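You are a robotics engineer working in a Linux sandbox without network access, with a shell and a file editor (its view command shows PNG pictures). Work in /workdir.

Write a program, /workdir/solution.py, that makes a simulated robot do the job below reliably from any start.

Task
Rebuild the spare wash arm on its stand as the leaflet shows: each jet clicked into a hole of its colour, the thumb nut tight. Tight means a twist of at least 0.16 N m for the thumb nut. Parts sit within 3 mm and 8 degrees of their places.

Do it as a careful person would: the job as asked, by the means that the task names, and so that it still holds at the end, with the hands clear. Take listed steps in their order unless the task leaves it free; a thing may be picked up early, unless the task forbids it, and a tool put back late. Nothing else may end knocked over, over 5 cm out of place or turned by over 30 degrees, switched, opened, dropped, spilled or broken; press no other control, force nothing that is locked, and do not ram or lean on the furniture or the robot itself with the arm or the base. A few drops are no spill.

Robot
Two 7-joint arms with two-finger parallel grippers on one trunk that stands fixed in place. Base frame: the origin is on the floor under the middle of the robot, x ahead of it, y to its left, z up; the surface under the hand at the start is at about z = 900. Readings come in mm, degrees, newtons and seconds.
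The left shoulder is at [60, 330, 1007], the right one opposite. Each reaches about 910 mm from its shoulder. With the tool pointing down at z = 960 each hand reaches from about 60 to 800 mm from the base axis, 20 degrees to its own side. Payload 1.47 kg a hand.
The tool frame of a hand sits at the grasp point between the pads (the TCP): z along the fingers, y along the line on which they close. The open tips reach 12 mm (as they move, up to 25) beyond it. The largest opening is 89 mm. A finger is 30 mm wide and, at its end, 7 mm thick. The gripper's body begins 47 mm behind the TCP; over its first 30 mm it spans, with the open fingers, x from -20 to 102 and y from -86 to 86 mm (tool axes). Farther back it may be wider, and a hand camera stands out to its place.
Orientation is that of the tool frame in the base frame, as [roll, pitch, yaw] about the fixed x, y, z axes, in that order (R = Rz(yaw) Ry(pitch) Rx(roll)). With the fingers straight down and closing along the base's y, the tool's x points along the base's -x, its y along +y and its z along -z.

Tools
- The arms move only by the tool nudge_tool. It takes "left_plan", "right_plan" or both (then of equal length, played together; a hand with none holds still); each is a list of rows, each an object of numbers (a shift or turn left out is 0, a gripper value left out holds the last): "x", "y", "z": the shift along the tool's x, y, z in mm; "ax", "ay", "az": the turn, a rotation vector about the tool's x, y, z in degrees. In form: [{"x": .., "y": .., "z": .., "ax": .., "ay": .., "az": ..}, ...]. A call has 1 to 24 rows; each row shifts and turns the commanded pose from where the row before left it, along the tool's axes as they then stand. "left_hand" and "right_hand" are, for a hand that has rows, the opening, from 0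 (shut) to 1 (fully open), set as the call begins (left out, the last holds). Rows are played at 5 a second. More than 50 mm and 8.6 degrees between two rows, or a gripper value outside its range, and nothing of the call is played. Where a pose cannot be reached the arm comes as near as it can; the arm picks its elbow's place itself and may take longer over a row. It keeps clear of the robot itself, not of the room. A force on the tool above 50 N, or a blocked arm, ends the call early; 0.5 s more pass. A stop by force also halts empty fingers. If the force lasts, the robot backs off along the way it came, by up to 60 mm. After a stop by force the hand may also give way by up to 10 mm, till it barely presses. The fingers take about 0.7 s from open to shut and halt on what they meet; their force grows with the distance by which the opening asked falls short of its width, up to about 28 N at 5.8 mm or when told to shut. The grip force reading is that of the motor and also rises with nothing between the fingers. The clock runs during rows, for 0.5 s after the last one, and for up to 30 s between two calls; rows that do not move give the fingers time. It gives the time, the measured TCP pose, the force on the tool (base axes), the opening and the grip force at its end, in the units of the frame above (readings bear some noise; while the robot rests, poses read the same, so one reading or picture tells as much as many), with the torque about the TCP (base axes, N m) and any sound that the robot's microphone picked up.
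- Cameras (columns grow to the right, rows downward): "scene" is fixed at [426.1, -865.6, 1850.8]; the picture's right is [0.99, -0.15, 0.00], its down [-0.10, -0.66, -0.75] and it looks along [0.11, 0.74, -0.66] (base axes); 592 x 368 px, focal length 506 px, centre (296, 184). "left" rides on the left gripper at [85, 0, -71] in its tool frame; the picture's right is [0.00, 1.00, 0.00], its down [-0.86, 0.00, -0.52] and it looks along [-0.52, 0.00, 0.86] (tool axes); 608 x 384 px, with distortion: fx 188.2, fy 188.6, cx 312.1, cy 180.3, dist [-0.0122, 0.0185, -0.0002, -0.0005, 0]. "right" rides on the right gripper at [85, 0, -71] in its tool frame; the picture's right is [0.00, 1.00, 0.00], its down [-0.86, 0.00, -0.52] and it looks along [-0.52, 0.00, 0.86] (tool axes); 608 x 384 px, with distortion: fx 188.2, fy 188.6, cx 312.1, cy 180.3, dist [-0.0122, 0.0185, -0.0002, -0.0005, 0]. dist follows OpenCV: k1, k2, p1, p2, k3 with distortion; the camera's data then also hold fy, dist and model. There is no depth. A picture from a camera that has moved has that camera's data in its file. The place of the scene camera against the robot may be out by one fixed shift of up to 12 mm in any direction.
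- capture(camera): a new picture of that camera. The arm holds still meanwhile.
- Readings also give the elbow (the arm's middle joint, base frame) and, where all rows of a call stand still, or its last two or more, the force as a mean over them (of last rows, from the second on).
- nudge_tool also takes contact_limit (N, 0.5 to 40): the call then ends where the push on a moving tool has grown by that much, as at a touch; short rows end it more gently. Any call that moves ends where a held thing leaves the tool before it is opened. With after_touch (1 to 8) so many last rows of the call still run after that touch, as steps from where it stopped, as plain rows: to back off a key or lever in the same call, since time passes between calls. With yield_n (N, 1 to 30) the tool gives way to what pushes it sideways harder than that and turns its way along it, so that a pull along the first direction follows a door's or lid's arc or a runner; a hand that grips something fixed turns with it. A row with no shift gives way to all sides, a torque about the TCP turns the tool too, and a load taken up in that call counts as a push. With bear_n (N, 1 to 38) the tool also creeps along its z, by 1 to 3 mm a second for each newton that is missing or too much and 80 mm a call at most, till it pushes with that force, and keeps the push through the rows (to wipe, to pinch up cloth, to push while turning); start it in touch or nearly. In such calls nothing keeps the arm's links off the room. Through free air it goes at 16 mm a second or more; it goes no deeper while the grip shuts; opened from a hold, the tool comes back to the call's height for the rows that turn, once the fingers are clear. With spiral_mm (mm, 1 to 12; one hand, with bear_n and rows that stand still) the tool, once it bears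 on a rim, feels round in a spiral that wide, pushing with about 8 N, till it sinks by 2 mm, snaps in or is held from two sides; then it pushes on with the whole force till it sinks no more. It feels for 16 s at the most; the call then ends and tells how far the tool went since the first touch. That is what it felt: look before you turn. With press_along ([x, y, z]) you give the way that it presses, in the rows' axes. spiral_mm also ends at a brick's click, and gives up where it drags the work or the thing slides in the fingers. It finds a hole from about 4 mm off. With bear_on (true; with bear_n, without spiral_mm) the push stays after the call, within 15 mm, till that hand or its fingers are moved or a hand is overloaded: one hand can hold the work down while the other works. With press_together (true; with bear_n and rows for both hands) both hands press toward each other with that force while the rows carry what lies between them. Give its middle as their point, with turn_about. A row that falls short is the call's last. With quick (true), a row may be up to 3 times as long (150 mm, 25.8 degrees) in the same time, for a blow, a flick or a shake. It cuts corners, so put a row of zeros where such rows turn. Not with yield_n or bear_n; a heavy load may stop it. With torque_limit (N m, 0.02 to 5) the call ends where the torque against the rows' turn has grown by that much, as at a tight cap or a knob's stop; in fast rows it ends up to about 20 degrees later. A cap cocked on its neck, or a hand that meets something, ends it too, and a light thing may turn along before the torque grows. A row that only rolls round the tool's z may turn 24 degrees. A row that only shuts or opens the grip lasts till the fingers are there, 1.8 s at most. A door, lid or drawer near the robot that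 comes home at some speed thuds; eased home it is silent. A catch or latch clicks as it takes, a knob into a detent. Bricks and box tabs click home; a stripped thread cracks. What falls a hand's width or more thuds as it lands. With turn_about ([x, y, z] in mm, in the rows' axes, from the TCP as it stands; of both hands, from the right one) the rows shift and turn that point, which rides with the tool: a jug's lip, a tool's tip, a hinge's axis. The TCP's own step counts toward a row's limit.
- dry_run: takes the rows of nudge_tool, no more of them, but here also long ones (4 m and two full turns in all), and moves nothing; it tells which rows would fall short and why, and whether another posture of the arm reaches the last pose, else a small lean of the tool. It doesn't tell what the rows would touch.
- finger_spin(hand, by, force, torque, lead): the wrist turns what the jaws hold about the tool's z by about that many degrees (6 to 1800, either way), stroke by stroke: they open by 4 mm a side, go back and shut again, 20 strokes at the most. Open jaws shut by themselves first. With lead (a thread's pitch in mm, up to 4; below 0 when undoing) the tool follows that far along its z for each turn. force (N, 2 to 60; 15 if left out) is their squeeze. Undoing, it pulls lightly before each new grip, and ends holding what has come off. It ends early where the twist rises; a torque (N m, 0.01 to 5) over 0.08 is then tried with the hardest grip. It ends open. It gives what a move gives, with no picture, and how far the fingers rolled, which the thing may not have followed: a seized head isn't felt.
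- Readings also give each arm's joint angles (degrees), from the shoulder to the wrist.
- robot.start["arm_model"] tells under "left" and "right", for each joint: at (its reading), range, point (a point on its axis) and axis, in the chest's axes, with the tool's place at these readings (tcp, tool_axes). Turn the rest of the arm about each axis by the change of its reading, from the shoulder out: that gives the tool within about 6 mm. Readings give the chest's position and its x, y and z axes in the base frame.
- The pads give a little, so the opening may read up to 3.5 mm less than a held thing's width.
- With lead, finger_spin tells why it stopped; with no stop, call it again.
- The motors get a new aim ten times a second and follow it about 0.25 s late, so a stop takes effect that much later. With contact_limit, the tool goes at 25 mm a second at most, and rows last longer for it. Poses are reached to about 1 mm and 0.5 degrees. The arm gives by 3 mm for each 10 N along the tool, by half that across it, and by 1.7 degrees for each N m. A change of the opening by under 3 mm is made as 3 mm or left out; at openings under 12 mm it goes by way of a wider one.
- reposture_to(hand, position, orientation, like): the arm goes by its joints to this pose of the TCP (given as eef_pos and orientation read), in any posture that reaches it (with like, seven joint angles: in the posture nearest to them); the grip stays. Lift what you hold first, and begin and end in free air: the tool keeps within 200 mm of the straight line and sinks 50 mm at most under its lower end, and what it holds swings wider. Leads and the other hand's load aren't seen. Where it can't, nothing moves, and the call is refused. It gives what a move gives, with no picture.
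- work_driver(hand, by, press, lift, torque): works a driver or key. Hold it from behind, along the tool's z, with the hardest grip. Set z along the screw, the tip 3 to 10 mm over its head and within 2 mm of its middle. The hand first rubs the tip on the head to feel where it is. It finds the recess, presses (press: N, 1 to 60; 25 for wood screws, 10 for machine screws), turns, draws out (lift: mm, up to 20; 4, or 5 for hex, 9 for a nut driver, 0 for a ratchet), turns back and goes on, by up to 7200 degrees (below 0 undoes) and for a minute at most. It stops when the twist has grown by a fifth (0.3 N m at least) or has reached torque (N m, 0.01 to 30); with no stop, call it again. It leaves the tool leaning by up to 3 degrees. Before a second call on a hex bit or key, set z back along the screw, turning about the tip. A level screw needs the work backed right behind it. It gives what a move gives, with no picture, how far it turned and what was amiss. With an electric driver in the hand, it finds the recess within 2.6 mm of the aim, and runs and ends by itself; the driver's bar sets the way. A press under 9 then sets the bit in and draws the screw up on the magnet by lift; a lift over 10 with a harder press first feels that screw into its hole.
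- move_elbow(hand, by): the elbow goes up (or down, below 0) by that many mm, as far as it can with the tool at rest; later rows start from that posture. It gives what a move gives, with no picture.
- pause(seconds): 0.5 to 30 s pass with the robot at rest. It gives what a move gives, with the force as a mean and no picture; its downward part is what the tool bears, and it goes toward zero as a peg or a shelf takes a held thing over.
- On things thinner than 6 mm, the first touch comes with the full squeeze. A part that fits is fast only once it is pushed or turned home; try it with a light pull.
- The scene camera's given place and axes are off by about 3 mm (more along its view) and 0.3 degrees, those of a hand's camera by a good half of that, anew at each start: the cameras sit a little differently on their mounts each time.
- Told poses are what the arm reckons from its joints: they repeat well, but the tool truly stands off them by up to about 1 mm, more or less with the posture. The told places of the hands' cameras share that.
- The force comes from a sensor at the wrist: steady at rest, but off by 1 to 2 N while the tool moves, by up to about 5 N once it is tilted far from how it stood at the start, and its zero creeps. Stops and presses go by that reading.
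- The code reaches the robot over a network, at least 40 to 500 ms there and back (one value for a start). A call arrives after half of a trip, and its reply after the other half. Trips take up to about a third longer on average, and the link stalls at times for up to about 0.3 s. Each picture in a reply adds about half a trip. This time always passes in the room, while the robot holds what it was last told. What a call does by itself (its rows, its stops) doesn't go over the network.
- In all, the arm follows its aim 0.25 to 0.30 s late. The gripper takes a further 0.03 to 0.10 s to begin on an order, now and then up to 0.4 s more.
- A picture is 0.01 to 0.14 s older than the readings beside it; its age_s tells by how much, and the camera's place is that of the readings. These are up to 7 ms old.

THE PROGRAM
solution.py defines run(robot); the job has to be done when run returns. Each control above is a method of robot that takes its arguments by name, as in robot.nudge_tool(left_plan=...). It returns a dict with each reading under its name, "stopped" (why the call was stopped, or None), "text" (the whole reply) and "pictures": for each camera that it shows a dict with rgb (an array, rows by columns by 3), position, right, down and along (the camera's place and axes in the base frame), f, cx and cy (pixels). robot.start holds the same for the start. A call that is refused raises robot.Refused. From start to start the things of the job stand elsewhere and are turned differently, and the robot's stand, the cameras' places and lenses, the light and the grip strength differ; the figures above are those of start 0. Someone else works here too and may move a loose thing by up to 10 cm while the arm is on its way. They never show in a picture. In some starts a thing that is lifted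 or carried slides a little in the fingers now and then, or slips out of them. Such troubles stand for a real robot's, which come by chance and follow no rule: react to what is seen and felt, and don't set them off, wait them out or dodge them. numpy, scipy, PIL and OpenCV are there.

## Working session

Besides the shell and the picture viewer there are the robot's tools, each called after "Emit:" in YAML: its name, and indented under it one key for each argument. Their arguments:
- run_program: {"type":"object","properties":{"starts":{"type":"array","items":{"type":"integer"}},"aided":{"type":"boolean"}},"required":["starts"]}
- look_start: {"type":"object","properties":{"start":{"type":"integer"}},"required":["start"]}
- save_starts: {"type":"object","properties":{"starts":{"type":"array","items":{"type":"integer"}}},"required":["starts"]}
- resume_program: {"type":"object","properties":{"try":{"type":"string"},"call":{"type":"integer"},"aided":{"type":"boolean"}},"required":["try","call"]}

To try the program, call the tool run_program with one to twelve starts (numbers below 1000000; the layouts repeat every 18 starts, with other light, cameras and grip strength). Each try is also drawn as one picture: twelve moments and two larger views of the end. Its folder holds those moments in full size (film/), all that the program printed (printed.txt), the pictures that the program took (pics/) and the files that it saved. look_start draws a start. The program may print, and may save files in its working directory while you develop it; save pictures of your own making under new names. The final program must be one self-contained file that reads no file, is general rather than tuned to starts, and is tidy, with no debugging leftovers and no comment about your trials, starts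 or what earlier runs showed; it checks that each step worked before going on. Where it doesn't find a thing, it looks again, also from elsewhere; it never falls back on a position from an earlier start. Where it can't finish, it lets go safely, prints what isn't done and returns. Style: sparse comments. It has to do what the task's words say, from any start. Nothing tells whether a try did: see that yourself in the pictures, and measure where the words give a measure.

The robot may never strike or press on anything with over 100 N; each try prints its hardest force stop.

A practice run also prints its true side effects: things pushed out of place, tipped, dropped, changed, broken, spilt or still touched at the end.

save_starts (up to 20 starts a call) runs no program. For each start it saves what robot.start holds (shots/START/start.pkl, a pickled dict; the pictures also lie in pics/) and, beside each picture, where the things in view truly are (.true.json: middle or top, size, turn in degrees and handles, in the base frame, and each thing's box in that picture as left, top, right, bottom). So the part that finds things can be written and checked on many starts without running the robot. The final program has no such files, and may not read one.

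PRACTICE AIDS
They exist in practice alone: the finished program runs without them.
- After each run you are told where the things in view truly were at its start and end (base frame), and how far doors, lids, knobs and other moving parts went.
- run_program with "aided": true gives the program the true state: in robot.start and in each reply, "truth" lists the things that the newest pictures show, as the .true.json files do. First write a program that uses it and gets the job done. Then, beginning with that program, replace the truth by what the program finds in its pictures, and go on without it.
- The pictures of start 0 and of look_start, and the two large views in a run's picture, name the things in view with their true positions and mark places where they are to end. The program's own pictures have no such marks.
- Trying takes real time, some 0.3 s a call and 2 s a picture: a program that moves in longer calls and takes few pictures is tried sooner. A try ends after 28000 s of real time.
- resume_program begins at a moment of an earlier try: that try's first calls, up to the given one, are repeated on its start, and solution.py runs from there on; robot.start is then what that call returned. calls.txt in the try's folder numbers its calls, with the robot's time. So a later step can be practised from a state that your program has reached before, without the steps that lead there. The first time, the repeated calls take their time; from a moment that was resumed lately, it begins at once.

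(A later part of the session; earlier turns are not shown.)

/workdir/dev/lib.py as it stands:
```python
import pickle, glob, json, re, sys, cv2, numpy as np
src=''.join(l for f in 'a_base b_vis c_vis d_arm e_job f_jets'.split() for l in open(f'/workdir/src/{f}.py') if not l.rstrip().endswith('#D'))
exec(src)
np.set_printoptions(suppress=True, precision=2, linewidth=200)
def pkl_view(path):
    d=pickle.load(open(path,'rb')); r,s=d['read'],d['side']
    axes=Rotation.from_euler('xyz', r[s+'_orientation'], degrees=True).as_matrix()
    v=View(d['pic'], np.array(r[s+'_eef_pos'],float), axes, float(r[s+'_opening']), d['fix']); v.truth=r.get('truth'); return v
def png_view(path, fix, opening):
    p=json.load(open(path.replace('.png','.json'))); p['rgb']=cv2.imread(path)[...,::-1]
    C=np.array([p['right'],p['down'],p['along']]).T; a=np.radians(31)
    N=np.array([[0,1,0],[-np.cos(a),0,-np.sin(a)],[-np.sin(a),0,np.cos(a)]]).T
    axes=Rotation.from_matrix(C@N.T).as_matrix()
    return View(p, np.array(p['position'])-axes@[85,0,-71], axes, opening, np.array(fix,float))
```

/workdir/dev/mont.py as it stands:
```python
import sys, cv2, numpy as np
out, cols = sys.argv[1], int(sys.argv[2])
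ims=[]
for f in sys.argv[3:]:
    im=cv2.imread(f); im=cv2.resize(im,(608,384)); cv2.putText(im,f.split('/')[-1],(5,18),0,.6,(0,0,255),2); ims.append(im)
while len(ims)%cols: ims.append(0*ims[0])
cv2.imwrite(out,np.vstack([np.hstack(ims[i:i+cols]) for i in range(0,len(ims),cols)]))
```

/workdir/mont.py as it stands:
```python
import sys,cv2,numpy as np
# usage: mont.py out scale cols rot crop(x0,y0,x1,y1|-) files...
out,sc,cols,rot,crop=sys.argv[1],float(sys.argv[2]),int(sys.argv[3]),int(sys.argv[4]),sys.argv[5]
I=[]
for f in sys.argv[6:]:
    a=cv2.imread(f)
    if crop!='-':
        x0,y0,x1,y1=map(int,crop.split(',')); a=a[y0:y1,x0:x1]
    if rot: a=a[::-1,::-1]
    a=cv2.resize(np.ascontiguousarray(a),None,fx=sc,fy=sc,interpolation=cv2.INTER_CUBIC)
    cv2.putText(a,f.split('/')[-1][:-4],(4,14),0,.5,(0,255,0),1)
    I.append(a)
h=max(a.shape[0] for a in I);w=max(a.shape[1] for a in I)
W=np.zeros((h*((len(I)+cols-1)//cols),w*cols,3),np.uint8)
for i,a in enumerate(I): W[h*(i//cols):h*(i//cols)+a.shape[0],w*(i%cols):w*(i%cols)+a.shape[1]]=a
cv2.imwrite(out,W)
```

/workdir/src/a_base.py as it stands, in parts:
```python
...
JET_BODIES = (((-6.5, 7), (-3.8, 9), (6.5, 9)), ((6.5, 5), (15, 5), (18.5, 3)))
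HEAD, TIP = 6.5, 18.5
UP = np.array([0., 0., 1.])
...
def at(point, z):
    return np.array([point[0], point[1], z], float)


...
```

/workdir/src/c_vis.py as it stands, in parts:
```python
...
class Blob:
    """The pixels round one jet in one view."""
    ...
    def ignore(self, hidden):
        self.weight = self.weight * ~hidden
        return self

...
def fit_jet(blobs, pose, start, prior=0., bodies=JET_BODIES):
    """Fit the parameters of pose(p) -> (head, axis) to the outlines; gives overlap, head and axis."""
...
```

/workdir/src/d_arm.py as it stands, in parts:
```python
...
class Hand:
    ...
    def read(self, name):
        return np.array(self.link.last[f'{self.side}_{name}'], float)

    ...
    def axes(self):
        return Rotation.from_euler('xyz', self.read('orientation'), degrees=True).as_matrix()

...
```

Emit:
run_program:
  starts: [230,231,232,233,234,235,236,237,238,239,240,241]

```text
start 230: the program ran to its end; ended at 1188 s after 777 calls; force stops 0; side effects: none; picture: runs/035_start230/film.png
truly, at the start (base frame, mm): spindle stand middle [592.0, 21.0, 959.0], turned -81.0 degrees; bearing ring middle [538.0, 300.0, 910.0], turned -95.0 degrees; spare wash arm middle [428.0, 75.0, 913.0], turned -93.0 degrees; hub bush middle [628.0, 292.0, 920.0], turned -95.0 degrees; rinse rose middle [634.0, 370.0, 911.0], turned -95.0 degrees; thumb nut middle [545.0, 379.0, 913.0], turned -95.0 degrees; spray jet middle [558.0, -298.0, 920.0], turned -90.0 degrees; spray jet middle [617.0, -151.0, 909.0], turned -59.0 degrees; spray jet middle [468.0, -219.0, 909.0], turned -32.0 degrees; spray jet middle [603.0, -298.0, 920.0], turned -90.0 degrees; spray jet middle [648.0, -242.0, 920.0], turned -90.0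 degrees; spray jet middle [513.0, -298.0, 920.0], turned -90.0 degrees; spray jet middle [648.0, -298.0, 920.0], turned -90.0 degrees; spray jet middle [522.0, -183.0, 909.0], turned -166.0 degrees; jet tray middle [580.0, -270.0, 910.0], turned -90.0 degrees; hub parts tray middle [586.0, 336.0, 911.0], turned -95.0 degrees
truly, at the end (base frame, mm): spindle stand middle [593.0, 20.0, 959.0], turned -81.0 degrees; bearing ring middle [593.0, 21.0, 946.0], turned -122.0 degrees; spare wash arm middle [593.0, 21.0, 965.0], turned -86.0 degrees; hub bush middle [593.0, 21.0, 974.0], turned -147.0 degrees; rinse rose middle [593.0, 21.0, 997.0], turned 168.0 degrees; thumb nut middle [593.0, 21.0, 1014.0], turned -129.0 degrees; spray jet middle [589.0, 76.0, 975.0], turned -84.0 degrees; spray jet middle [600.0, -74.0, 975.0], turned 86.0 degrees; spray jet middle [584.0, 156.0, 975.0], turned -171.0 degrees; spray jet middle [581.0, 196.0, 975.0], turned -86.0 degrees; spray jet middle [587.0, 116.0, 975.0], turned -99.0 degrees; spray jet middle [597.0, -34.0, 975.0], turned -86.0 degrees; spray jet middle [603.0, -114.0, 975.0], turned -89.0 degrees; spray jet middle [606.0, -154.0, 975.0], turned -117.0 degrees; hub parts tray middle [586.0, 336.0, 911.0], turned -95.0 degrees; jet tray middle [580.0, -270.0, 910.0], turned -90.0 degrees

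start 231: the program ran to its end; ended at 1084 s after 658 calls; force stops 0; side effects: none; picture: runs/035_start231/film.png
truly, at the start (base frame, mm): spindle stand middle [640.0, 118.0, 959.0], turned -3.0 degrees; bearing ring middle [605.0, 353.0, 910.0], turned -94.0 degrees; spare wash arm middle [474.0, 134.0, 913.0], turned -90.0 degrees; hub bush middle [695.0, 346.0, 920.0], turned -94.0 degrees; rinse rose middle [700.0, 424.0, 911.0], turned -94.0 degrees; thumb nut middle [610.0, 433.0, 913.0], turned -94.0 degrees; spray jet middle [608.0, -248.0, 920.0], turned -90.0 degrees; spray jet middle [616.0, -124.0, 909.0], turned -4.0 degrees; spray jet middle [572.0, -91.0, 909.0], turned 77.0 degrees; spray jet middle [653.0, -248.0, 920.0], turned -90.0 degrees; spray jet middle [698.0, -192.0, 920.0], turned -90.0 degrees; spray jet middle [563.0, -248.0, 920.0], turned -90.0 degrees; spray jet middle [698.0, -248.0, 920.0], turned -90.0 degrees; spray jet middle [523.0, -187.0, 909.0], turned -89.0 degrees
truly, at the end (base frame, mm): spindle stand middle [640.0, 118.0, 959.0], turned -3.0 degrees; bearing ring middle [640.0, 119.0, 946.0], turned -119.0 degrees; spare wash arm middle [640.0, 118.0, 965.0], turned -77.0 degrees; hub bush middle [640.0, 118.0, 974.0], turned -119.0 degrees; rinse rose middle [640.0, 118.0, 997.0], turned -156.0 degrees; thumb nut middle [639.0, 118.0, 1014.0], turned 77.0 degrees; spray jet middle [627.0, 172.0, 975.0], turned -90.0 degrees; spray jet middle [661.0, 26.0, 975.0], turned 177.0 degrees; spray jet middle [670.0, -13.0, 975.0], turned -113.0 degrees; spray jet middle [600.0, 289.0, 975.0], turned -77.0 degrees; spray jet middle [618.0, 211.0, 975.0], turned -91.0 degrees; spray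 jet middle [652.0, 65.0, 975.0], turned -78.0 degrees; spray jet middle [609.0, 250.0, 975.0], turned -79.0 degrees; spray jet middle [679.0, -52.0, 975.0], turned -123.0 degrees; hub parts tray middle [653.0, 389.0, 911.0], turned -94.0 degrees

start 232: the program ran to its end; ended at 1073 s after 740 calls; force stops 0; side effects: none; picture: runs/035_start232/film.png
truly, at the start (base frame, mm): spindle stand middle [594.0, 50.0, 959.0], turned -35.0 degrees; bearing ring middle [531.0, 337.0, 910.0], turned 154.0 degrees; spare wash arm middle [517.0, 224.0, 913.0], turned -10.0 degrees; hub bush middle [617.0, 362.0, 920.0], turned -86.0 degrees; rinse rose middle [611.0, 440.0, 911.0], turned -86.0 degrees; thumb nut middle [521.0, 436.0, 913.0], turned -86.0 degrees; spray jet middle [608.0, -248.0, 920.0], turned -90.0 degrees; spray jet middle [521.0, -135.0, 909.0], turned -59.0 degrees; spray jet middle [640.0, -80.0, 909.0], turned -33.0 degrees; spray jet middle [653.0, -248.0, 920.0], turned -90.0 degrees; spray jet middle [698.0, -192.0, 920.0], turned -90.0 degrees; spray jet middle [563.0, -248.0, 920.0], turned -90.0 degrees; spray jet middle [698.0, -248.0, 920.0], turned -90.0 degrees; spray jet middle [598.0, -123.0, 909.0], turned 71.0 degrees; jet tray middle [630.0, -220.0, 910.0], turned -90.0 degrees
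truly, at the end (base frame, mm): spindle stand middle [594.0, 49.0, 959.0], turned -35.0 degrees; spare wash arm middle [594.0, 50.0, 965.0], turned -109.0 degrees; rinse rose middle [594.0, 50.0, 997.0], turned -145.0 degrees; thumb nut middle [594.0, 50.0, 1014.0], turned -122.0 degrees; spray jet middle [612.0, 102.0, 975.0], turned -122.0 degrees; spray jet middle [562.0, -39.0, 975.0], turned -155.0 degrees; spray jet middle [549.0, -77.0, 975.0], turned 124.0 degrees; spray jet middle [653.0, 215.0, 975.0], turned -106.0 degrees; spray jet middle [626.0, 140.0, 975.0], turned -124.0 degrees; spray jet middle [576.0, -2.0, 975.0], turned -125.0 degrees; spray jet middle [639.0, 177.0, 975.0], turned -65.0 degrees; spray jet middle [536.0, -115.0, 975.0], turned 162.0 degrees; hub parts tray middle [569.0, 399.0, 911.0], turned -86.0 degrees

start 233: the program ran to its end; ended at 1027 s after 638 calls; force stops 0; side effects: none; picture: runs/035_start233/film.png
truly, at the start (base frame, mm): spindle stand middle [590.0, 30.0, 959.0], turned -90.0 degrees; bearing ring middle [562.0, 156.0, 906.0], turned -58.0 degrees; spare wash arm middle [450.0, 32.0, 913.0], turned -85.0 degrees; hub bush middle [666.0, 273.0, 920.0], turned -98.0 degrees; rinse rose middle [678.0, 350.0, 911.0], turned -98.0 degrees; thumb nut middle [589.0, 365.0, 913.0], turned -98.0 degrees; spray jet middle [558.0, -298.0, 921.0], turned -90.0 degrees; spray jet middle [530.0, -149.0, 909.0], turned -170.0 degrees; spray jet middle [570.0, -175.0, 909.0], turned -86.0 degrees; spray jet middle [603.0, -298.0, 921.0], turned -90.0 degrees; spray jet middle [648.0, -242.0, 921.0], turned -90.0 degrees; spray jet middle [513.0, -298.0, 921.0], turned -90.0 degrees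; spray jet middle [648.0, -298.0, 921.0], turned -90.0 degrees; spray jet middle [489.0, -190.0, 909.0], turned 47.0 degrees; jet tray middle [580.0, -270.0, 910.0], turned -90.0 degrees
truly, at the end (base frame, mm): spindle stand middle [590.0, 30.0, 959.0], turned -90.0 degrees; bearing ring middle [591.0, 31.0, 946.0], turned -67.0 degrees; spare wash arm middle [591.0, 31.0, 965.0], turned -68.0 degrees; hub bush middle [591.0, 31.0, 974.0], turned -123.0 degrees; rinse rose middle [591.0, 31.0, 997.0], turned -176.0 degrees; thumb nut middle [590.0, 31.0, 1014.0], turned 72.0 degrees; spray jet middle [570.0, 82.0, 975.0], turned -66.0 degrees; spray jet middle [627.0, -57.0, 975.0], turned -82.0 degrees; spray jet middle [642.0, -94.0, 975.0], turned -42.0 degrees; spray jet middle [525.0, 193.0, 975.0], turned -68.0 degrees; spray jet middle [555.0, 119.0, 975.0], turned -80.0 degrees; spray jet middle [612.0, -20.0, 975.0], turned -68.0 degrees; spray jet middle [540.0, 156.0, 975.0], turned -67.0 degrees; spray jet middle [657.0, -131.0, 975.0], turned -118.0 degrees; jet tray middle [580.0, -270.0, 910.0], turned -90.0 degrees; hub parts tray middle [628.0, 319.0, 911.0], turned -98.0 degrees

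start 234: the program ran to its end; ended at 1189 s after 843 calls; force stops 0; side effects: none; picture: runs/035_start234/film.png
truly, at the start (base frame, mm): spindle stand middle [640.0, 106.0, 959.0], turned -87.0 degrees; bearing ring middle [589.0, 250.0, 906.0], turned 27.0 degrees; spare wash arm middle [495.0, 82.0, 913.0], turned -87.0 degrees; hub bush middle [675.0, 350.0, 920.0], turned -90.0 degrees; rinse rose middle [675.0, 428.0, 911.0], turned -90.0 degrees; thumb nut middle [585.0, 430.0, 913.0], turned -90.0 degrees; spray jet middle [607.0, -246.0, 920.0], turned -91.0 degrees; spray jet middle [585.0, -89.0, 909.0], turned -143.0 degrees; spray jet middle [593.0, -124.0, 909.0], turned 97.0 degrees; spray jet middle [652.0, -247.0, 920.0], turned -91.0 degrees; spray jet middle [699.0, -192.0, 920.0], turned -91.0 degrees; spray jet middle [562.0, -245.0, 920.0], turned -91.0 degrees; spray jet middle [697.0, -248.0, 920.0], turned -91.0 degrees; spray jet middle [642.0, -136.0, 909.0], turned -28.0 degrees; jet tray middle [631.0, -218.0, 910.0], turned -91.0 degrees
truly, at the end (base frame, mm): spindle stand middle [641.0, 106.0, 959.0], turned -87.0 degrees; spare wash arm middle [641.0, 107.0, 965.0], turned -58.0 degrees; hub bush middle [641.0, 107.0, 974.0], turned -104.0 degrees; rinse rose middle [641.0, 107.0, 997.0], turned -146.0 degrees; thumb nut middle [641.0, 107.0, 1014.0], turned -101.0 degrees; spray jet middle [612.0, 154.0, 975.0], turned -73.0 degrees; spray jet middle [690.0, 26.0, 975.0], turned -101.0 degrees; spray jet middle [711.0, -8.0, 975.0], turned 137.0 degrees; spray jet middle [549.0, 256.0, 975.0], turned -74.0 degrees; spray jet middle [591.0, 188.0, 975.0], turned -74.0 degrees; spray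 jet middle [669.0, 60.0, 975.0], turned -75.0 degrees; spray jet middle [570.0, 222.0, 975.0], turned -61.0 degrees; spray jet middle [732.0, -42.0, 975.0], turned -31.0 degrees; hub parts tray middle [630.0, 390.0, 911.0], turned -90.0 degrees

start 235: the program ran to its end; ended at 1085 s after 719 calls; force stops 0; side effects: none; picture: runs/035_start235/film.png
truly, at the start (base frame, mm): spindle stand middle [589.0, 97.0, 959.0], turned -85.0 degrees; bearing ring middle [562.0, 301.0, 906.0], turned -168.0 degrees; spare wash arm middle [449.0, 135.0, 913.0], turned -97.0 degrees; hub bush middle [621.0, 405.0, 920.0], turned -91.0 degrees; rinse rose middle [623.0, 483.0, 911.0], turned -91.0 degrees; thumb nut middle [533.0, 487.0, 913.0], turned -91.0 degrees; spray jet middle [562.0, -199.0, 920.0], turned -87.0 degrees; spray jet middle [604.0, -141.0, 920.0], turned -87.0 degrees; spray jet middle [563.0, -35.0, 909.0], turned -165.0 degrees; spray jet middle [607.0, -197.0, 920.0], turned -87.0 degrees; spray jet middle [649.0, -138.0, 920.0], turned -87.0 degrees; spray jet middle [517.0, -202.0, 920.0], turned -87.0 degrees; spray jet middle [652.0, -194.0, 920.0], turned -87.0 degrees; spray jet middle [486.0, -91.0, 912.0], turned 32.0 degrees; jet tray middle [583.0, -170.0, 910.0], turned -87.0 degrees
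truly, at the end (base frame, mm): spindle stand middle [657.0, 44.0, 959.0], turned -86.0 degrees; spare wash arm middle [658.0, 44.0, 965.0], turned -62.0 degrees; hub bush middle [658.0, 44.0, 974.0], turned -105.0 degrees; rinse rose middle [657.0, 44.0, 997.0], turned -128.0 degrees; thumb nut middle [657.0, 45.0, 1014.0], turned -134.0 degrees; spray jet middle [683.0, -4.0, 975.0], turned -76.0 degrees; spray jet middle [632.0, 93.0, 975.0], turned -72.0 degrees; spray jet middle [721.0, -75.0, 975.0], turned -134.0 degrees; spray jet middle [576.0, 199.0, 975.0], turned -76.0 degrees; spray jet middle [613.0, 128.0, 975.0], turned -73.0 degrees; spray jet middle [702.0, -39.0, 975.0], turned -75.0 degrees; spray jet middle [594.0, 164.0, 975.0], turned -76.0 degrees; spray jet middle [740.0, -110.0, 975.0], turned 7.0 degrees; hub parts tray middle [577.0, 446.0, 911.0], turned -91.0 degrees
truly, parts that move: label drawer slides from 0 (shut) to 240 (open) mm: 0 at the start, 0 to 0 on the way, 0 at the end

start 236: the program ran to its end; ended at 1159 s after 724 calls; force stops 0; side effects: none; picture: runs/035_start236/film.png
truly, at the start (base frame, mm): spindle stand middle [605.0, -41.0, 959.0], turned -97.0 degrees; bearing ring middle [582.0, 91.0, 906.0], turned 179.0 degrees; spare wash arm middle [482.0, 36.0, 913.0], turned -89.0 degrees; hub bush middle [675.0, 200.0, 920.0], turned -90.0 degrees; rinse rose middle [675.0, 278.0, 911.0], turned -90.0 degrees; thumb nut middle [585.0, 280.0, 913.0], turned -90.0 degrees; spray jet middle [608.0, -398.0, 920.0], turned -90.0 degrees; spray jet middle [510.0, -325.0, 909.0], turned 55.0 degrees; spray jet middle [567.0, -253.0, 909.0], turned 73.0 degrees; spray jet middle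 [653.0, -398.0, 920.0], turned -90.0 degrees; spray jet middle [698.0, -342.0, 920.0], turned -90.0 degrees; spray jet middle [563.0, -398.0, 920.0], turned -90.0 degrees; spray jet middle [698.0, -398.0, 920.0], turned -90.0 degrees; spray jet middle [655.0, -227.0, 909.0], turned 166.0 degrees; jet tray middle [630.0, -370.0, 910.0], turned -90.0 degrees; hub parts tray middle [630.0, 240.0, 911.0], turned -90.0 degrees
truly, at the end (base frame, mm): spindle stand middle [698.0, -52.0, 959.0], turned -99.0 degrees; bearing ring middle [698.0, -51.0, 946.0], turned 164.0 degrees; spare wash arm middle [698.0, -52.0, 965.0], turned -69.0 degrees; hub bush middle [698.0, -51.0, 974.0], turned -109.0 degrees; rinse rose middle [698.0, -51.0, 997.0], turned -88.0 degrees; thumb nut middle [698.0, -51.0, 1014.0], turned -139.0 degrees; spray jet middle [678.0, 0.0, 975.0], turned -68.0 degrees; spray jet middle [732.0, -140.0, 975.0], turned -123.0 degrees; spray jet middle [747.0, -178.0, 975.0], turned -159.0 degrees; spray jet middle [635.0, 112.0, 975.0], turned -69.0 degrees; spray jet middle [664.0, 37.0, 975.0], turned -68.0 degrees; spray jet middle [718.0, -103.0, 975.0], turned -56.0 degrees; spray jet middle [650.0, 74.0, 975.0], turned -72.0 degrees; spray jet middle [761.0, -215.0, 975.0], turned -141.0 degrees; jet tray middle [630.0, -371.0, 910.0], turned -90.0 degrees; sixth-size steel pan middle [570.0, 760.0, 920.0], turned 90.0 degrees
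truly, parts that move: label drawer slides from 0 (shut) to 240 (open) mm: 0 at the start, 0 to 0 on the way, 0 at the end

start 237: the program ran to its end; ended at 1298 s after 715 calls; force stops 0; side effects: none; picture: runs/035_start237/film.png
truly, at the start (base frame, mm): spindle stand middle [642.0, -30.0, 959.0], turned -93.0 degrees; bearing ring middle [614.0, 233.0, 910.0], turned -2.0 degrees; spare wash arm middle [484.0, -33.0, 913.0], turned -84.0 degrees; hub bush middle [679.0, 256.0, 920.0], turned -79.0 degrees; rinse rose middle [664.0, 333.0, 911.0], turned -79.0 degrees; thumb nut middle [575.0, 318.0, 913.0], turned -79.0 degrees; spray jet middle [608.0, -348.0, 920.0], turned -90.0 degrees; spray jet middle [660.0, -261.0, 916.0], turned -96.0 degrees; spray jet middle [629.0, -205.0, 909.0], turned -74.0 degrees; spray jet middle [653.0, -348.0, 920.0], turned -90.0 degrees; spray jet middle [698.0, -292.0, 920.0], turned -90.0 degrees; spray jet middle [563.0, -348.0, 920.0], turned -90.0 degrees; spray jet middle [698.0, -348.0, 920.0], turned -90.0 degrees; spray jet middle [509.0, -328.0, 909.0], turned -171.0 degrees; jet tray middle [630.0, -320.0, 910.0], turned -90.0 degrees; hub parts tray middle [627.0, 287.0, 911.0], turned -79.0 degrees
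truly, at the end (base frame, mm): spindle stand middle [643.0, -31.0, 959.0], turned -93.0 degrees; spare wash arm middle [644.0, -31.0, 965.0], turned -59.0 degrees; rinse rose middle [643.0, -30.0, 997.0], turned -76.0 degrees; thumb nut middle [643.0, -30.0, 1014.0], turned -107.0 degrees; spray jet middle [616.0, 17.0, 975.0], turned -58.0 degrees; spray jet middle [692.0, -112.0, 975.0], turned -146.0 degrees; spray jet middle [713.0, -147.0, 975.0], turned -135.0 degrees; spray jet middle [555.0, 120.0, 975.0], turned -61.0 degrees; spray jet middle [596.0, 51.0, 975.0], turned -59.0 degrees; spray jet middle [672.0, -78.0, 975.0], turned -60.0 degrees; spray jet middle [575.0, 86.0, 975.0], turned -60.0 degrees; spray jet middle [733.0, -181.0, 975.0], turned -97.0 degrees; jet tray middle [630.0, -320.0, 910.0], turned -90.0 degrees; hub parts tray middle [627.0, 287.0, 911.0], turned -79.0 degrees

start 238: the program ran to its end; ended at 1419 s after 738 calls; force stops 0; side effects: none; picture: runs/035_start238/film.png
truly, at the start (base frame, mm): spindle stand middle [587.0, -13.0, 959.0], turned -87.0 degrees; bearing ring middle [535.0, 180.0, 906.0], turned -108.0 degrees; spare wash arm middle [425.0, 51.0, 913.0], turned -90.0 degrees; hub bush middle [626.0, 315.0, 920.0], turned -82.0 degrees; rinse rose middle [616.0, 392.0, 911.0], turned -82.0 degrees; thumb nut middle [527.0, 382.0, 913.0], turned -82.0 degrees; spray jet middle [581.0, -296.0, 921.0], turned -88.0 degrees; spray jet middle [642.0, -173.0, 909.0], turned 30.0 degrees; spray jet middle [486.0, -229.0, 912.0], turned -165.0 degrees; spray jet middle [626.0, -295.0, 921.0], turned -88.0 degrees; spray jet middle [669.0, -237.0, 921.0], turned -88.0 degrees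; spray jet middle [536.0, -297.0, 921.0], turned -88.0 degrees; spray jet middle [671.0, -293.0, 921.0], turned -88.0 degrees; spray jet middle [531.0, -161.0, 909.0], turned -144.0 degrees; hub parts tray middle [576.0, 348.0, 911.0], turned -82.0 degrees; jet tray middle [602.0, -267.0, 910.0], turned -88.0 degrees
truly, at the end (base frame, mm): spindle stand middle [587.0, -13.0, 959.0], turned -87.0 degrees; bearing ring middle [588.0, -12.0, 946.0], turned -133.0 degrees; spare wash arm middle [588.0, -12.0, 965.0], turned -74.0 degrees; hub bush middle [588.0, -12.0, 974.0], turned -126.0 degrees; rinse rose middle [588.0, -12.0, 997.0], turned -88.0 degrees; thumb nut middle [587.0, -12.0, 1014.0], turned -122.0 degrees; spray jet middle [572.0, 41.0, 975.0], turned -70.0 degrees; spray jet middle [615.0, -103.0, 975.0], turned 59.0 degrees; spray jet middle [626.0, -142.0, 975.0], turned -153.0 degrees; spray jet middle [538.0, 156.0, 975.0], turned -71.0 degrees; spray jet middle [561.0, 79.0, 975.0], turned -87.0 degrees; spray jet middle [603.0, -65.0, 975.0], turned -74.0 degrees; spray jet middle [550.0, 117.0, 975.0], turned -72.0 degrees; spray jet middle [637.0, -180.0, 975.0], turned -104.0 degrees; hub parts tray middle [576.0, 348.0, 911.0], turned -82.0 degrees; jet tray middle [602.0, -267.0, 910.0], turned -88.0 degrees

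start 239: the program ran to its end; ended at 890 s after 627 calls; force stops 0; side effects: none; picture: runs/035_start239/film.png
truly, at the start (base frame, mm): spindle stand middle [592.0, 32.0, 959.0], turned -100.0 degrees; bearing ring middle [541.0, 180.0, 906.0], turned -31.0 degrees; spare wash arm middle [425.0, 26.0, 913.0], turned -97.0 degrees; hub bush middle [648.0, 295.0, 920.0], turned -90.0 degrees; rinse rose middle [648.0, 373.0, 911.0], turned -90.0 degrees; thumb nut middle [558.0, 376.0, 913.0], turned -90.0 degrees; spray jet middle [543.0, -298.0, 921.0], turned -89.0 degrees; spray jet middle [494.0, -212.0, 915.0], turned -103.0 degrees; spray jet middle [587.0, -210.0, 915.0], turned 94.0 degrees; spray jet middle [588.0, -297.0, 921.0], turned -89.0 degrees; spray jet middle [632.0, -240.0, 921.0], turned -89.0 degrees; spray jet middle [498.0, -299.0, 921.0], turned -89.0 degrees; spray jet middle [633.0, -296.0, 921.0], turned -89.0 degrees; spray jet middle [603.0, -161.0, 909.0], turned 62.0 degrees; jet tray middle [565.0, -269.0, 910.0], turned -89.0 degrees; hub parts tray middle [603.0, 335.0, 911.0], turned -90.0 degrees
truly, at the end (base frame, mm): spindle stand middle [592.0, 32.0, 959.0], turned -100.0 degrees; spare wash arm middle [593.0, 33.0, 965.0], turned -60.0 degrees; hub bush middle [593.0, 33.0, 974.0], turned -116.0 degrees; rinse rose middle [592.0, 33.0, 997.0], turned -155.0 degrees; thumb nut middle [592.0, 33.0, 1014.0], turned -120.0 degrees; spray jet middle [620.0, -15.0, 975.0], turned -60.0 degrees; spray jet middle [641.0, -49.0, 975.0], turned -92.0 degrees; spray jet middle [661.0, -84.0, 975.0], turned -47.0 degrees; spray jet middle [504.0, 184.0, 975.0], turned -9.0 degrees; spray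 jet middle [545.0, 115.0, 975.0], turned -72.0 degrees; spray jet middle [565.0, 80.0, 975.0], turned -58.0 degrees; spray jet middle [525.0, 149.0, 975.0], turned -61.0 degrees; spray jet middle [681.0, -118.0, 975.0], turned -120.0 degrees; hub parts tray middle [603.0, 335.0, 911.0], turned -90.0 degrees; jet tray middle [565.0, -269.0, 910.0], turned -89.0 degrees

start 240: the program ran to its end; ended at 1249 s after 686 calls; force stops 0; side effects: none; picture: runs/035_start240/film.png
truly, at the start (base frame, mm): spindle stand middle [639.0, 51.0, 959.0], turned -94.0 degrees; bearing ring middle [578.0, 186.0, 906.0], turned 46.0 degrees; spare wash arm middle [486.0, 41.0, 913.0], turned -96.0 degrees; hub bush middle [666.0, 313.0, 920.0], turned -85.0 degrees; rinse rose middle [659.0, 390.0, 911.0], turned -85.0 degrees; thumb nut middle [569.0, 384.0, 913.0], turned -85.0 degrees; spray jet middle [605.0, -305.0, 920.0], turned -91.0 degrees; spray jet middle [567.0, -170.0, 909.0], turned 103.0 degrees; spray jet middle [673.0, -140.0, 909.0], turned 163.0 degrees; spray jet middle [650.0, -306.0, 920.0], turned -91.0 degrees; spray jet middle [696.0, -250.0, 920.0], turned -91.0 degrees; spray jet middle [560.0, -304.0, 920.0], turned -91.0 degrees; spray jet middle [695.0, -306.0, 920.0], turned -91.0 degrees; spray jet middle [638.0, -150.0, 909.0], turned 162.0 degrees; jet tray middle [628.0, -277.0, 910.0], turned -91.0 degrees
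truly, at the end (base frame, mm): spindle stand middle [640.0, 51.0, 959.0], turned -94.0 degrees; spare wash arm middle [641.0, 51.0, 965.0], turned -61.0 degrees; hub bush middle [641.0, 51.0, 974.0], turned -110.0 degrees; rinse rose middle [641.0, 51.0, 997.0], turned -162.0 degrees; thumb nut middle [640.0, 51.0, 1014.0], turned -112.0 degrees; spray jet middle [614.0, 99.0, 975.0], turned -59.0 degrees; spray jet middle [687.0, -32.0, 975.0], turned -101.0 degrees; spray jet middle [706.0, -67.0, 975.0], turned -131.0 degrees; spray jet middle [556.0, 204.0, 975.0], turned -62.0 degrees; spray jet middle [595.0, 134.0, 975.0], turned -62.0 degrees; spray jet middle [667.0, 3.0, 975.0], turned -63.0 degrees; spray jet middle [575.0, 169.0, 975.0], turned -65.0 degrees; spray jet middle [726.0, -102.0, 975.0], turned -118.0 degrees; hub parts tray middle [618.0, 348.0, 911.0], turned -85.0 degrees; jet tray middle [628.0, -277.0, 910.0], turned -91.0 degrees
truly, parts that move: label drawer slides from 0 (shut) to 240 (open) mm: 0 at the start, 0 to 0 on the way, 0 at the end

start 241: the program ran to its end; ended at 1051 s after 730 calls; force stops 0; side effects: none; picture: runs/035_start241/film.png
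truly, at the start (base frame, mm): spindle stand middle [585.0, 36.0, 959.0], turned -94.0 degrees; bearing ring middle [561.0, 161.0, 906.0], turned -97.0 degrees; spare wash arm middle [452.0, 33.0, 913.0], turned -90.0 degrees; hub bush middle [607.0, 304.0, 920.0], turned -95.0 degrees; rinse rose middle [615.0, 382.0, 911.0], turned -95.0 degrees; thumb nut middle [525.0, 392.0, 913.0], turned -95.0 degrees; spray jet middle [557.0, -296.0, 920.0], turned -96.0 degrees; spray jet middle [579.0, -205.0, 917.0], turned -73.0 degrees; spray jet middle [596.0, -181.0, 909.0], turned -104.0 degrees; spray jet middle [602.0, -300.0, 920.0], turned -96.0 degrees; spray jet middle [652.0, -249.0, 920.0], turned -96.0 degrees; spray jet middle [512.0, -291.0, 920.0], turned -96.0 degrees; spray jet middle [646.0, -305.0, 920.0], turned -96.0 degrees; spray jet middle [471.0, -242.0, 912.0], turned 147.0 degrees; jet tray middle [582.0, -270.0, 910.0], turned -96.0 degrees; hub parts tray middle [566.0, 348.0, 911.0], turned -95.0 degrees
truly, at the end (base frame, mm): spindle stand middle [586.0, 36.0, 959.0], turned -94.0 degrees; spare wash arm middle [587.0, 37.0, 965.0], turned -61.0 degrees; hub bush middle [586.0, 37.0, 974.0], turned -122.0 degrees; rinse rose middle [586.0, 37.0, 997.0], turned -161.0 degrees; thumb nut middle [586.0, 37.0, 1014.0], turned -141.0 degrees; spray jet middle [541.0, 120.0, 975.0], turned 151.0 degrees; spray jet middle [651.0, -82.0, 975.0], turned -136.0 degrees; spray jet middle [503.0, 190.0, 975.0], turned -69.0 degrees; spray jet middle [560.0, 85.0, 975.0], turned -80.0 degrees; spray jet middle [632.0, -47.0, 975.0], turned -68.0 degrees; spray jet middle [522.0, 155.0, 975.0], turned -70.0 degrees; spray jet middle [670.0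, -117.0, 975.0], turned -76.0 degrees; hub parts tray middle [566.0, 348.0, 911.0], turned -95.0 degrees; jet tray middle [582.0, -270.0, 910.0], turned -96.0 degrees
```

```bash
cd /workdir; cat runs/035_*/printed.txt; cat > /tmp/v.py <<'E'
import cv2, glob, numpy as np
tiles=[]
for run in sorted(glob.glob('/workdir/runs/035_start*')):
    p=sorted(glob.glob(run+'/film/*'))
    if run.endswith('230'): print([x.split('/')[-1] for x in p])
    pics=sorted(glob.glob(run+'/pics/*_right.png')+glob.glob(run+'/pics/*_left.png'), key=lambda s:int(s.split('/')[-1].split('_')[0]))
    print(run[-3:], [x.split('/')[-1] for x in pics[-3:]])
E
python3 /tmp/v.py
```

```text
['00_0s.png', '01_42s.png', '02_95s.png', '03_136s.png', '04_192s.png', '05_296s.png', '06_411s.png', '07_632s.png', '08_740s.png', '09_865s.png', '10_1070s.png', '11_1188s.png']
230 ['810_right.png', '815_right.png', '818_left.png']
231 ['686_right.png', '691_right.png', '694_left.png']
232 ['767_right.png', '772_right.png', '776_left.png']
233 ['668_right.png', '673_right.png', '676_left.png']
234 ['877_right.png', '882_right.png', '885_left.png']
235 ['751_right.png', '756_right.png', '760_left.png']
236 ['759_right.png', '764_right.png', '767_left.png']
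237 ['751_right.png', '756_right.png', '759_left.png']
238 ['777_right.png', '782_right.png', '785_left.png']
239 ['654_right.png', '659_right.png', '662_left.png']
240 ['722_right.png', '727_right.png', '730_left.png']
241 ['758_right.png', '763_right.png', '766_left.png']
```

View /workdir/runs/035_start241/film.png

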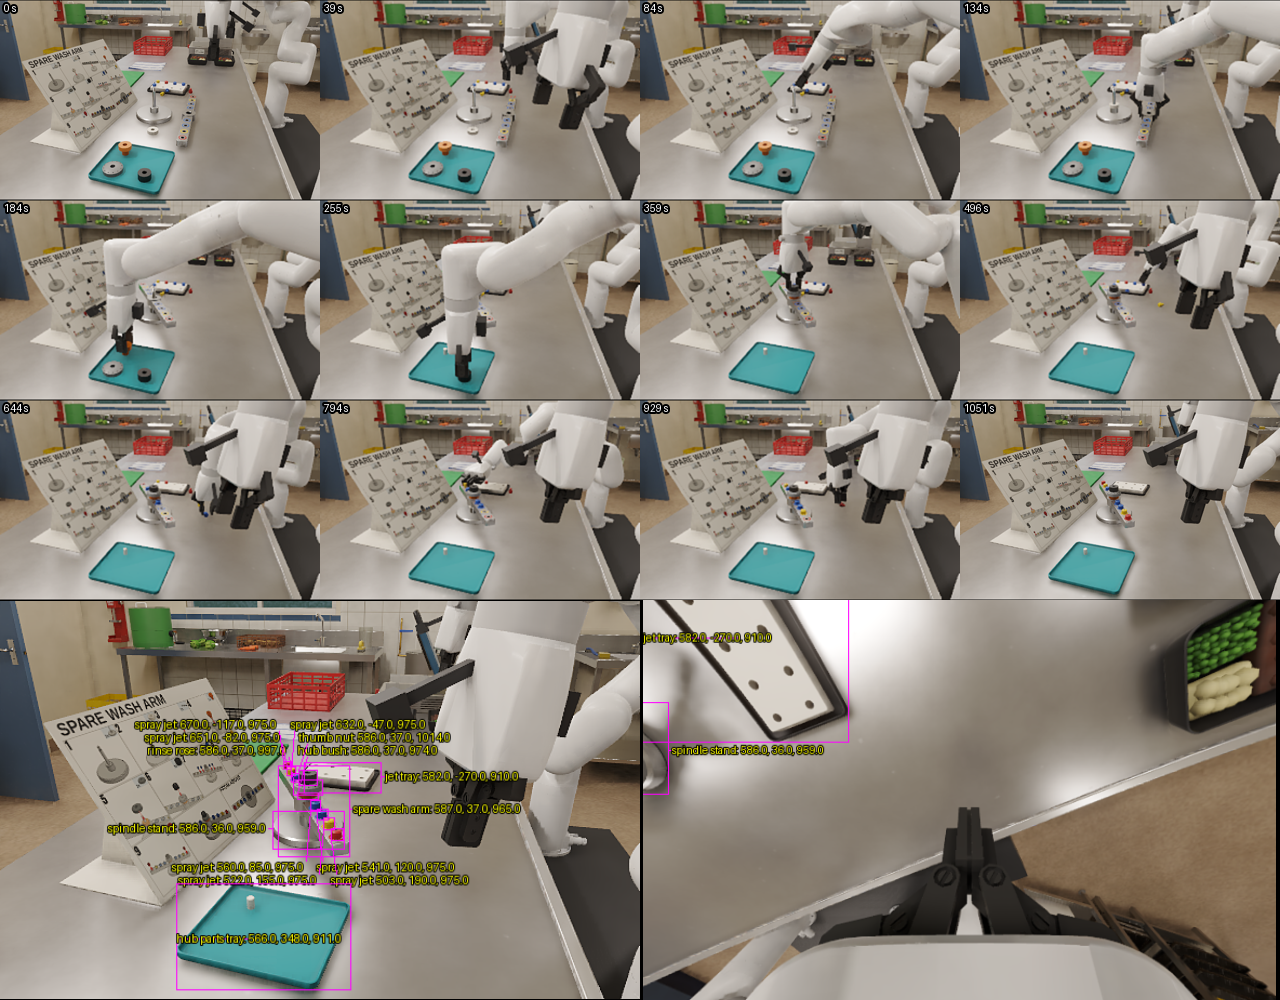

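```bash
cd /workdir && cat > /tmp/v.py <<'E'
import cv2, glob, numpy as np
tiles=[]
for run in sorted(glob.glob('/workdir/runs/035_start*')):
    pics=sorted(glob.glob(run+'/pics/*_right.png')+glob.glob(run+'/pics/*_left.png'), key=lambda s:int(s.split('/')[-1].split('_')[0]))
    row=[cv2.resize(cv2.imread(p),(400,253),interpolation=cv2.INTER_AREA) for p in pics[-2:]]
    t=np.hstack(row); cv2.putText(t,run[-3:],(5,20),0,.7,(0,0,255),2); tiles.append(t)
cv2.imwrite('/tmp/all.png',np.vstack([np.hstack(tiles[i:i+2]) for i in range(0,12,2)]))
E
python3 /tmp/v.py; python3 dev/mont.py /tmp/m.png 2 runs/035_start241/pics/{758_right,763_right}.png
```

```text
(no output)
```

View /tmp/m.png

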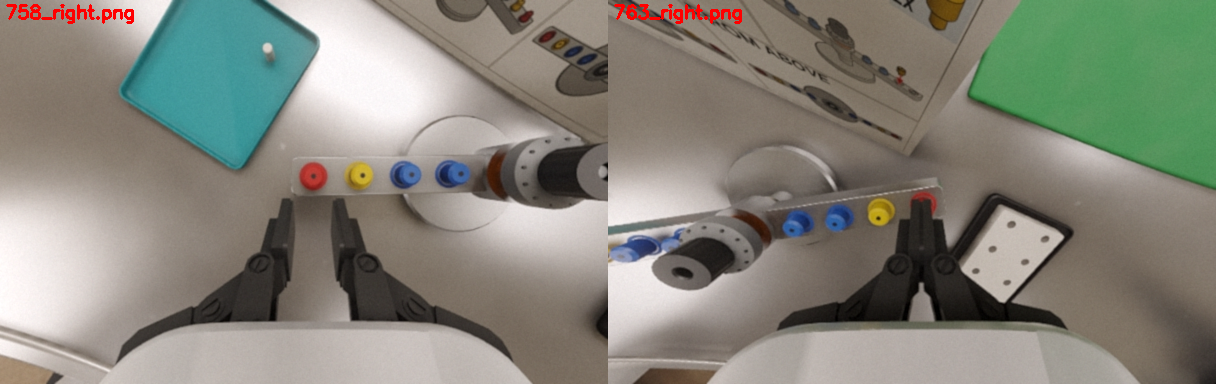

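View /tmp/all.png

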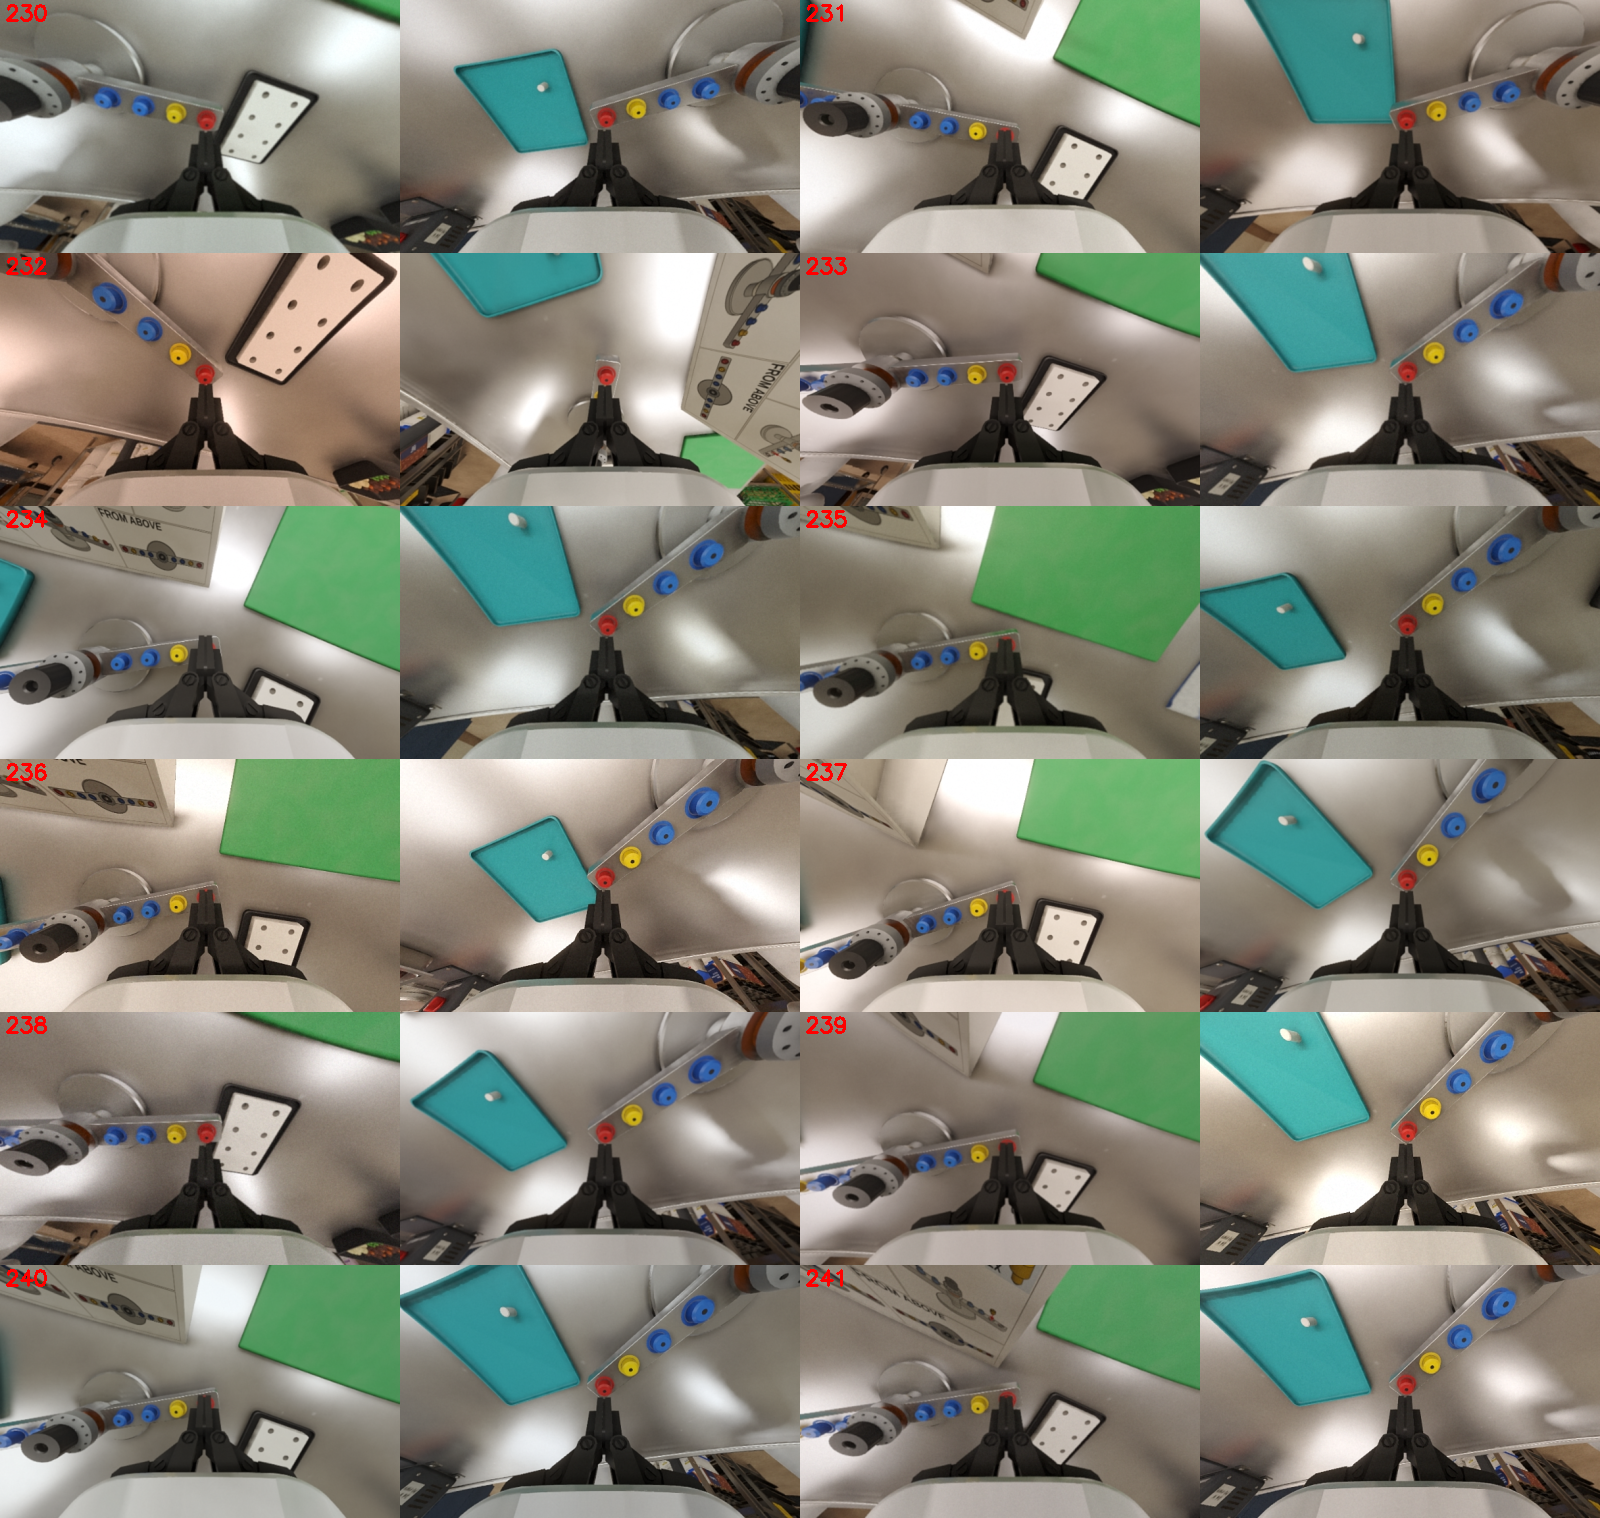

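```bash
cd /workdir && cat > dev/hv.py <<'E'
exec(open('/workdir/dev/lib.py').read())
T={230:(606,-154),231:(679,-52),232:(536,-115),233:(657,-131),234:(732,-42),235:(740,-110),236:(761,-215),237:(733,-181),238:(637,-180),239:(681,-118),240:(726,-102),241:(670,-117)}
for s,xy in T.items():
    p=sorted(glob.glob(f'/workdir/runs/035_start{s}/pics/*_right.png'))[-1]
    v=png_view(p,np.zeros(6),0)
    head=np.array([*xy,981.5]); out=[]
    for d in ((0,0),(2,0),(-2,0),(0,2),(0,-2)):
        h=head+[*d,0]
        blob = Blob(v, 'red', h, 27)
        blob.ignore((v.free[blob.where] < 1) & (blob.cover < .5))
        bodies = JET_BODIES[0], ((HEAD, 12), (HEAD + 1, 12))
        score, seen, _ = fit_jet([blob], lambda p: (at(p, h[2]), -UP), h[:2], .3, bodies)
        out.append((round(score,2), (seen-head)[:2].round(1).tolist()))
    print(s,'lean',round(np.degrees(np.arcsin(v.axes[2,0]))),'px',int((blob.cover>.5).sum()),out[:3])
E
python3 dev/hv.py
```

```text
230 lean 0 px 737 [(np.float64(0.96), [-1.2, -0.2]), (np.float64(0.96), [-1.2, -0.2]), (np.float64(0.96), [-1.2, -0.2])]
231 lean 20 px 202 [(np.float64(0.91), [0.1, 0.7]), (np.float64(0.91), [0.1, 0.7]), (np.float64(0.92), [0.1, 0.7])]
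232 lean 0 px 736 [(np.float64(0.94), [-0.1, 0.2]), (np.float64(0.94), [-0.1, 0.2]), (np.float64(0.94), [-0.1, 0.2])]
233 lean 0 px 712 [(np.float64(0.95), [-0.5, -0.7]), (np.float64(0.95), [-0.5, -0.7]), (np.float64(0.95), [-0.5, -0.7])]
234 lean 30 px 43 [(np.float64(0.91), [1.5, -0.5]), (np.float64(0.91), [1.9, -0.1]), (np.float64(0.9), [1.2, -0.9])]
235 lean 20 px 192 [(np.float64(0.9), [-1.8, -0.7]), (np.float64(0.9), [-1.7, -0.7]), (np.float64(0.91), [-1.8, -0.7])]
236 lean 20 px 124 [(np.float64(0.88), [1.0, -1.0]), (np.float64(0.88), [1.1, -1.0]), (np.float64(0.88), [0.9, -1.0])]
237 lean 20 px 159 [(np.float64(0.89), [-0.7, 0.5]), (np.float64(0.89), [-0.6, 0.5]), (np.float64(0.89), [-0.7, 0.5])]
238 lean 0 px 707 [(np.float64(0.95), [-2.7, -0.4]), (np.float64(0.95), [-2.7, -0.4]), (np.float64(0.95), [-2.7, -0.4])]
239 lean 10 px 241 [(np.float64(0.93), [-0.1, 0.6]), (np.float64(0.93), [-0.1, 0.6]), (np.float64(0.93), [-0.1, 0.6])]
240 lean 20 px 113 [(np.float64(0.9), [0.6, 0.9]), (np.float64(0.9), [0.7, 0.9]), (np.float64(0.9), [0.5, 0.9])]
241 lean 10 px 289 [(np.float64(0.92), [1.1, -1.0]), (np.float64(0.92), [1.2, -1.0]), (np.float64(0.92), [1.1, -1.0])]
```

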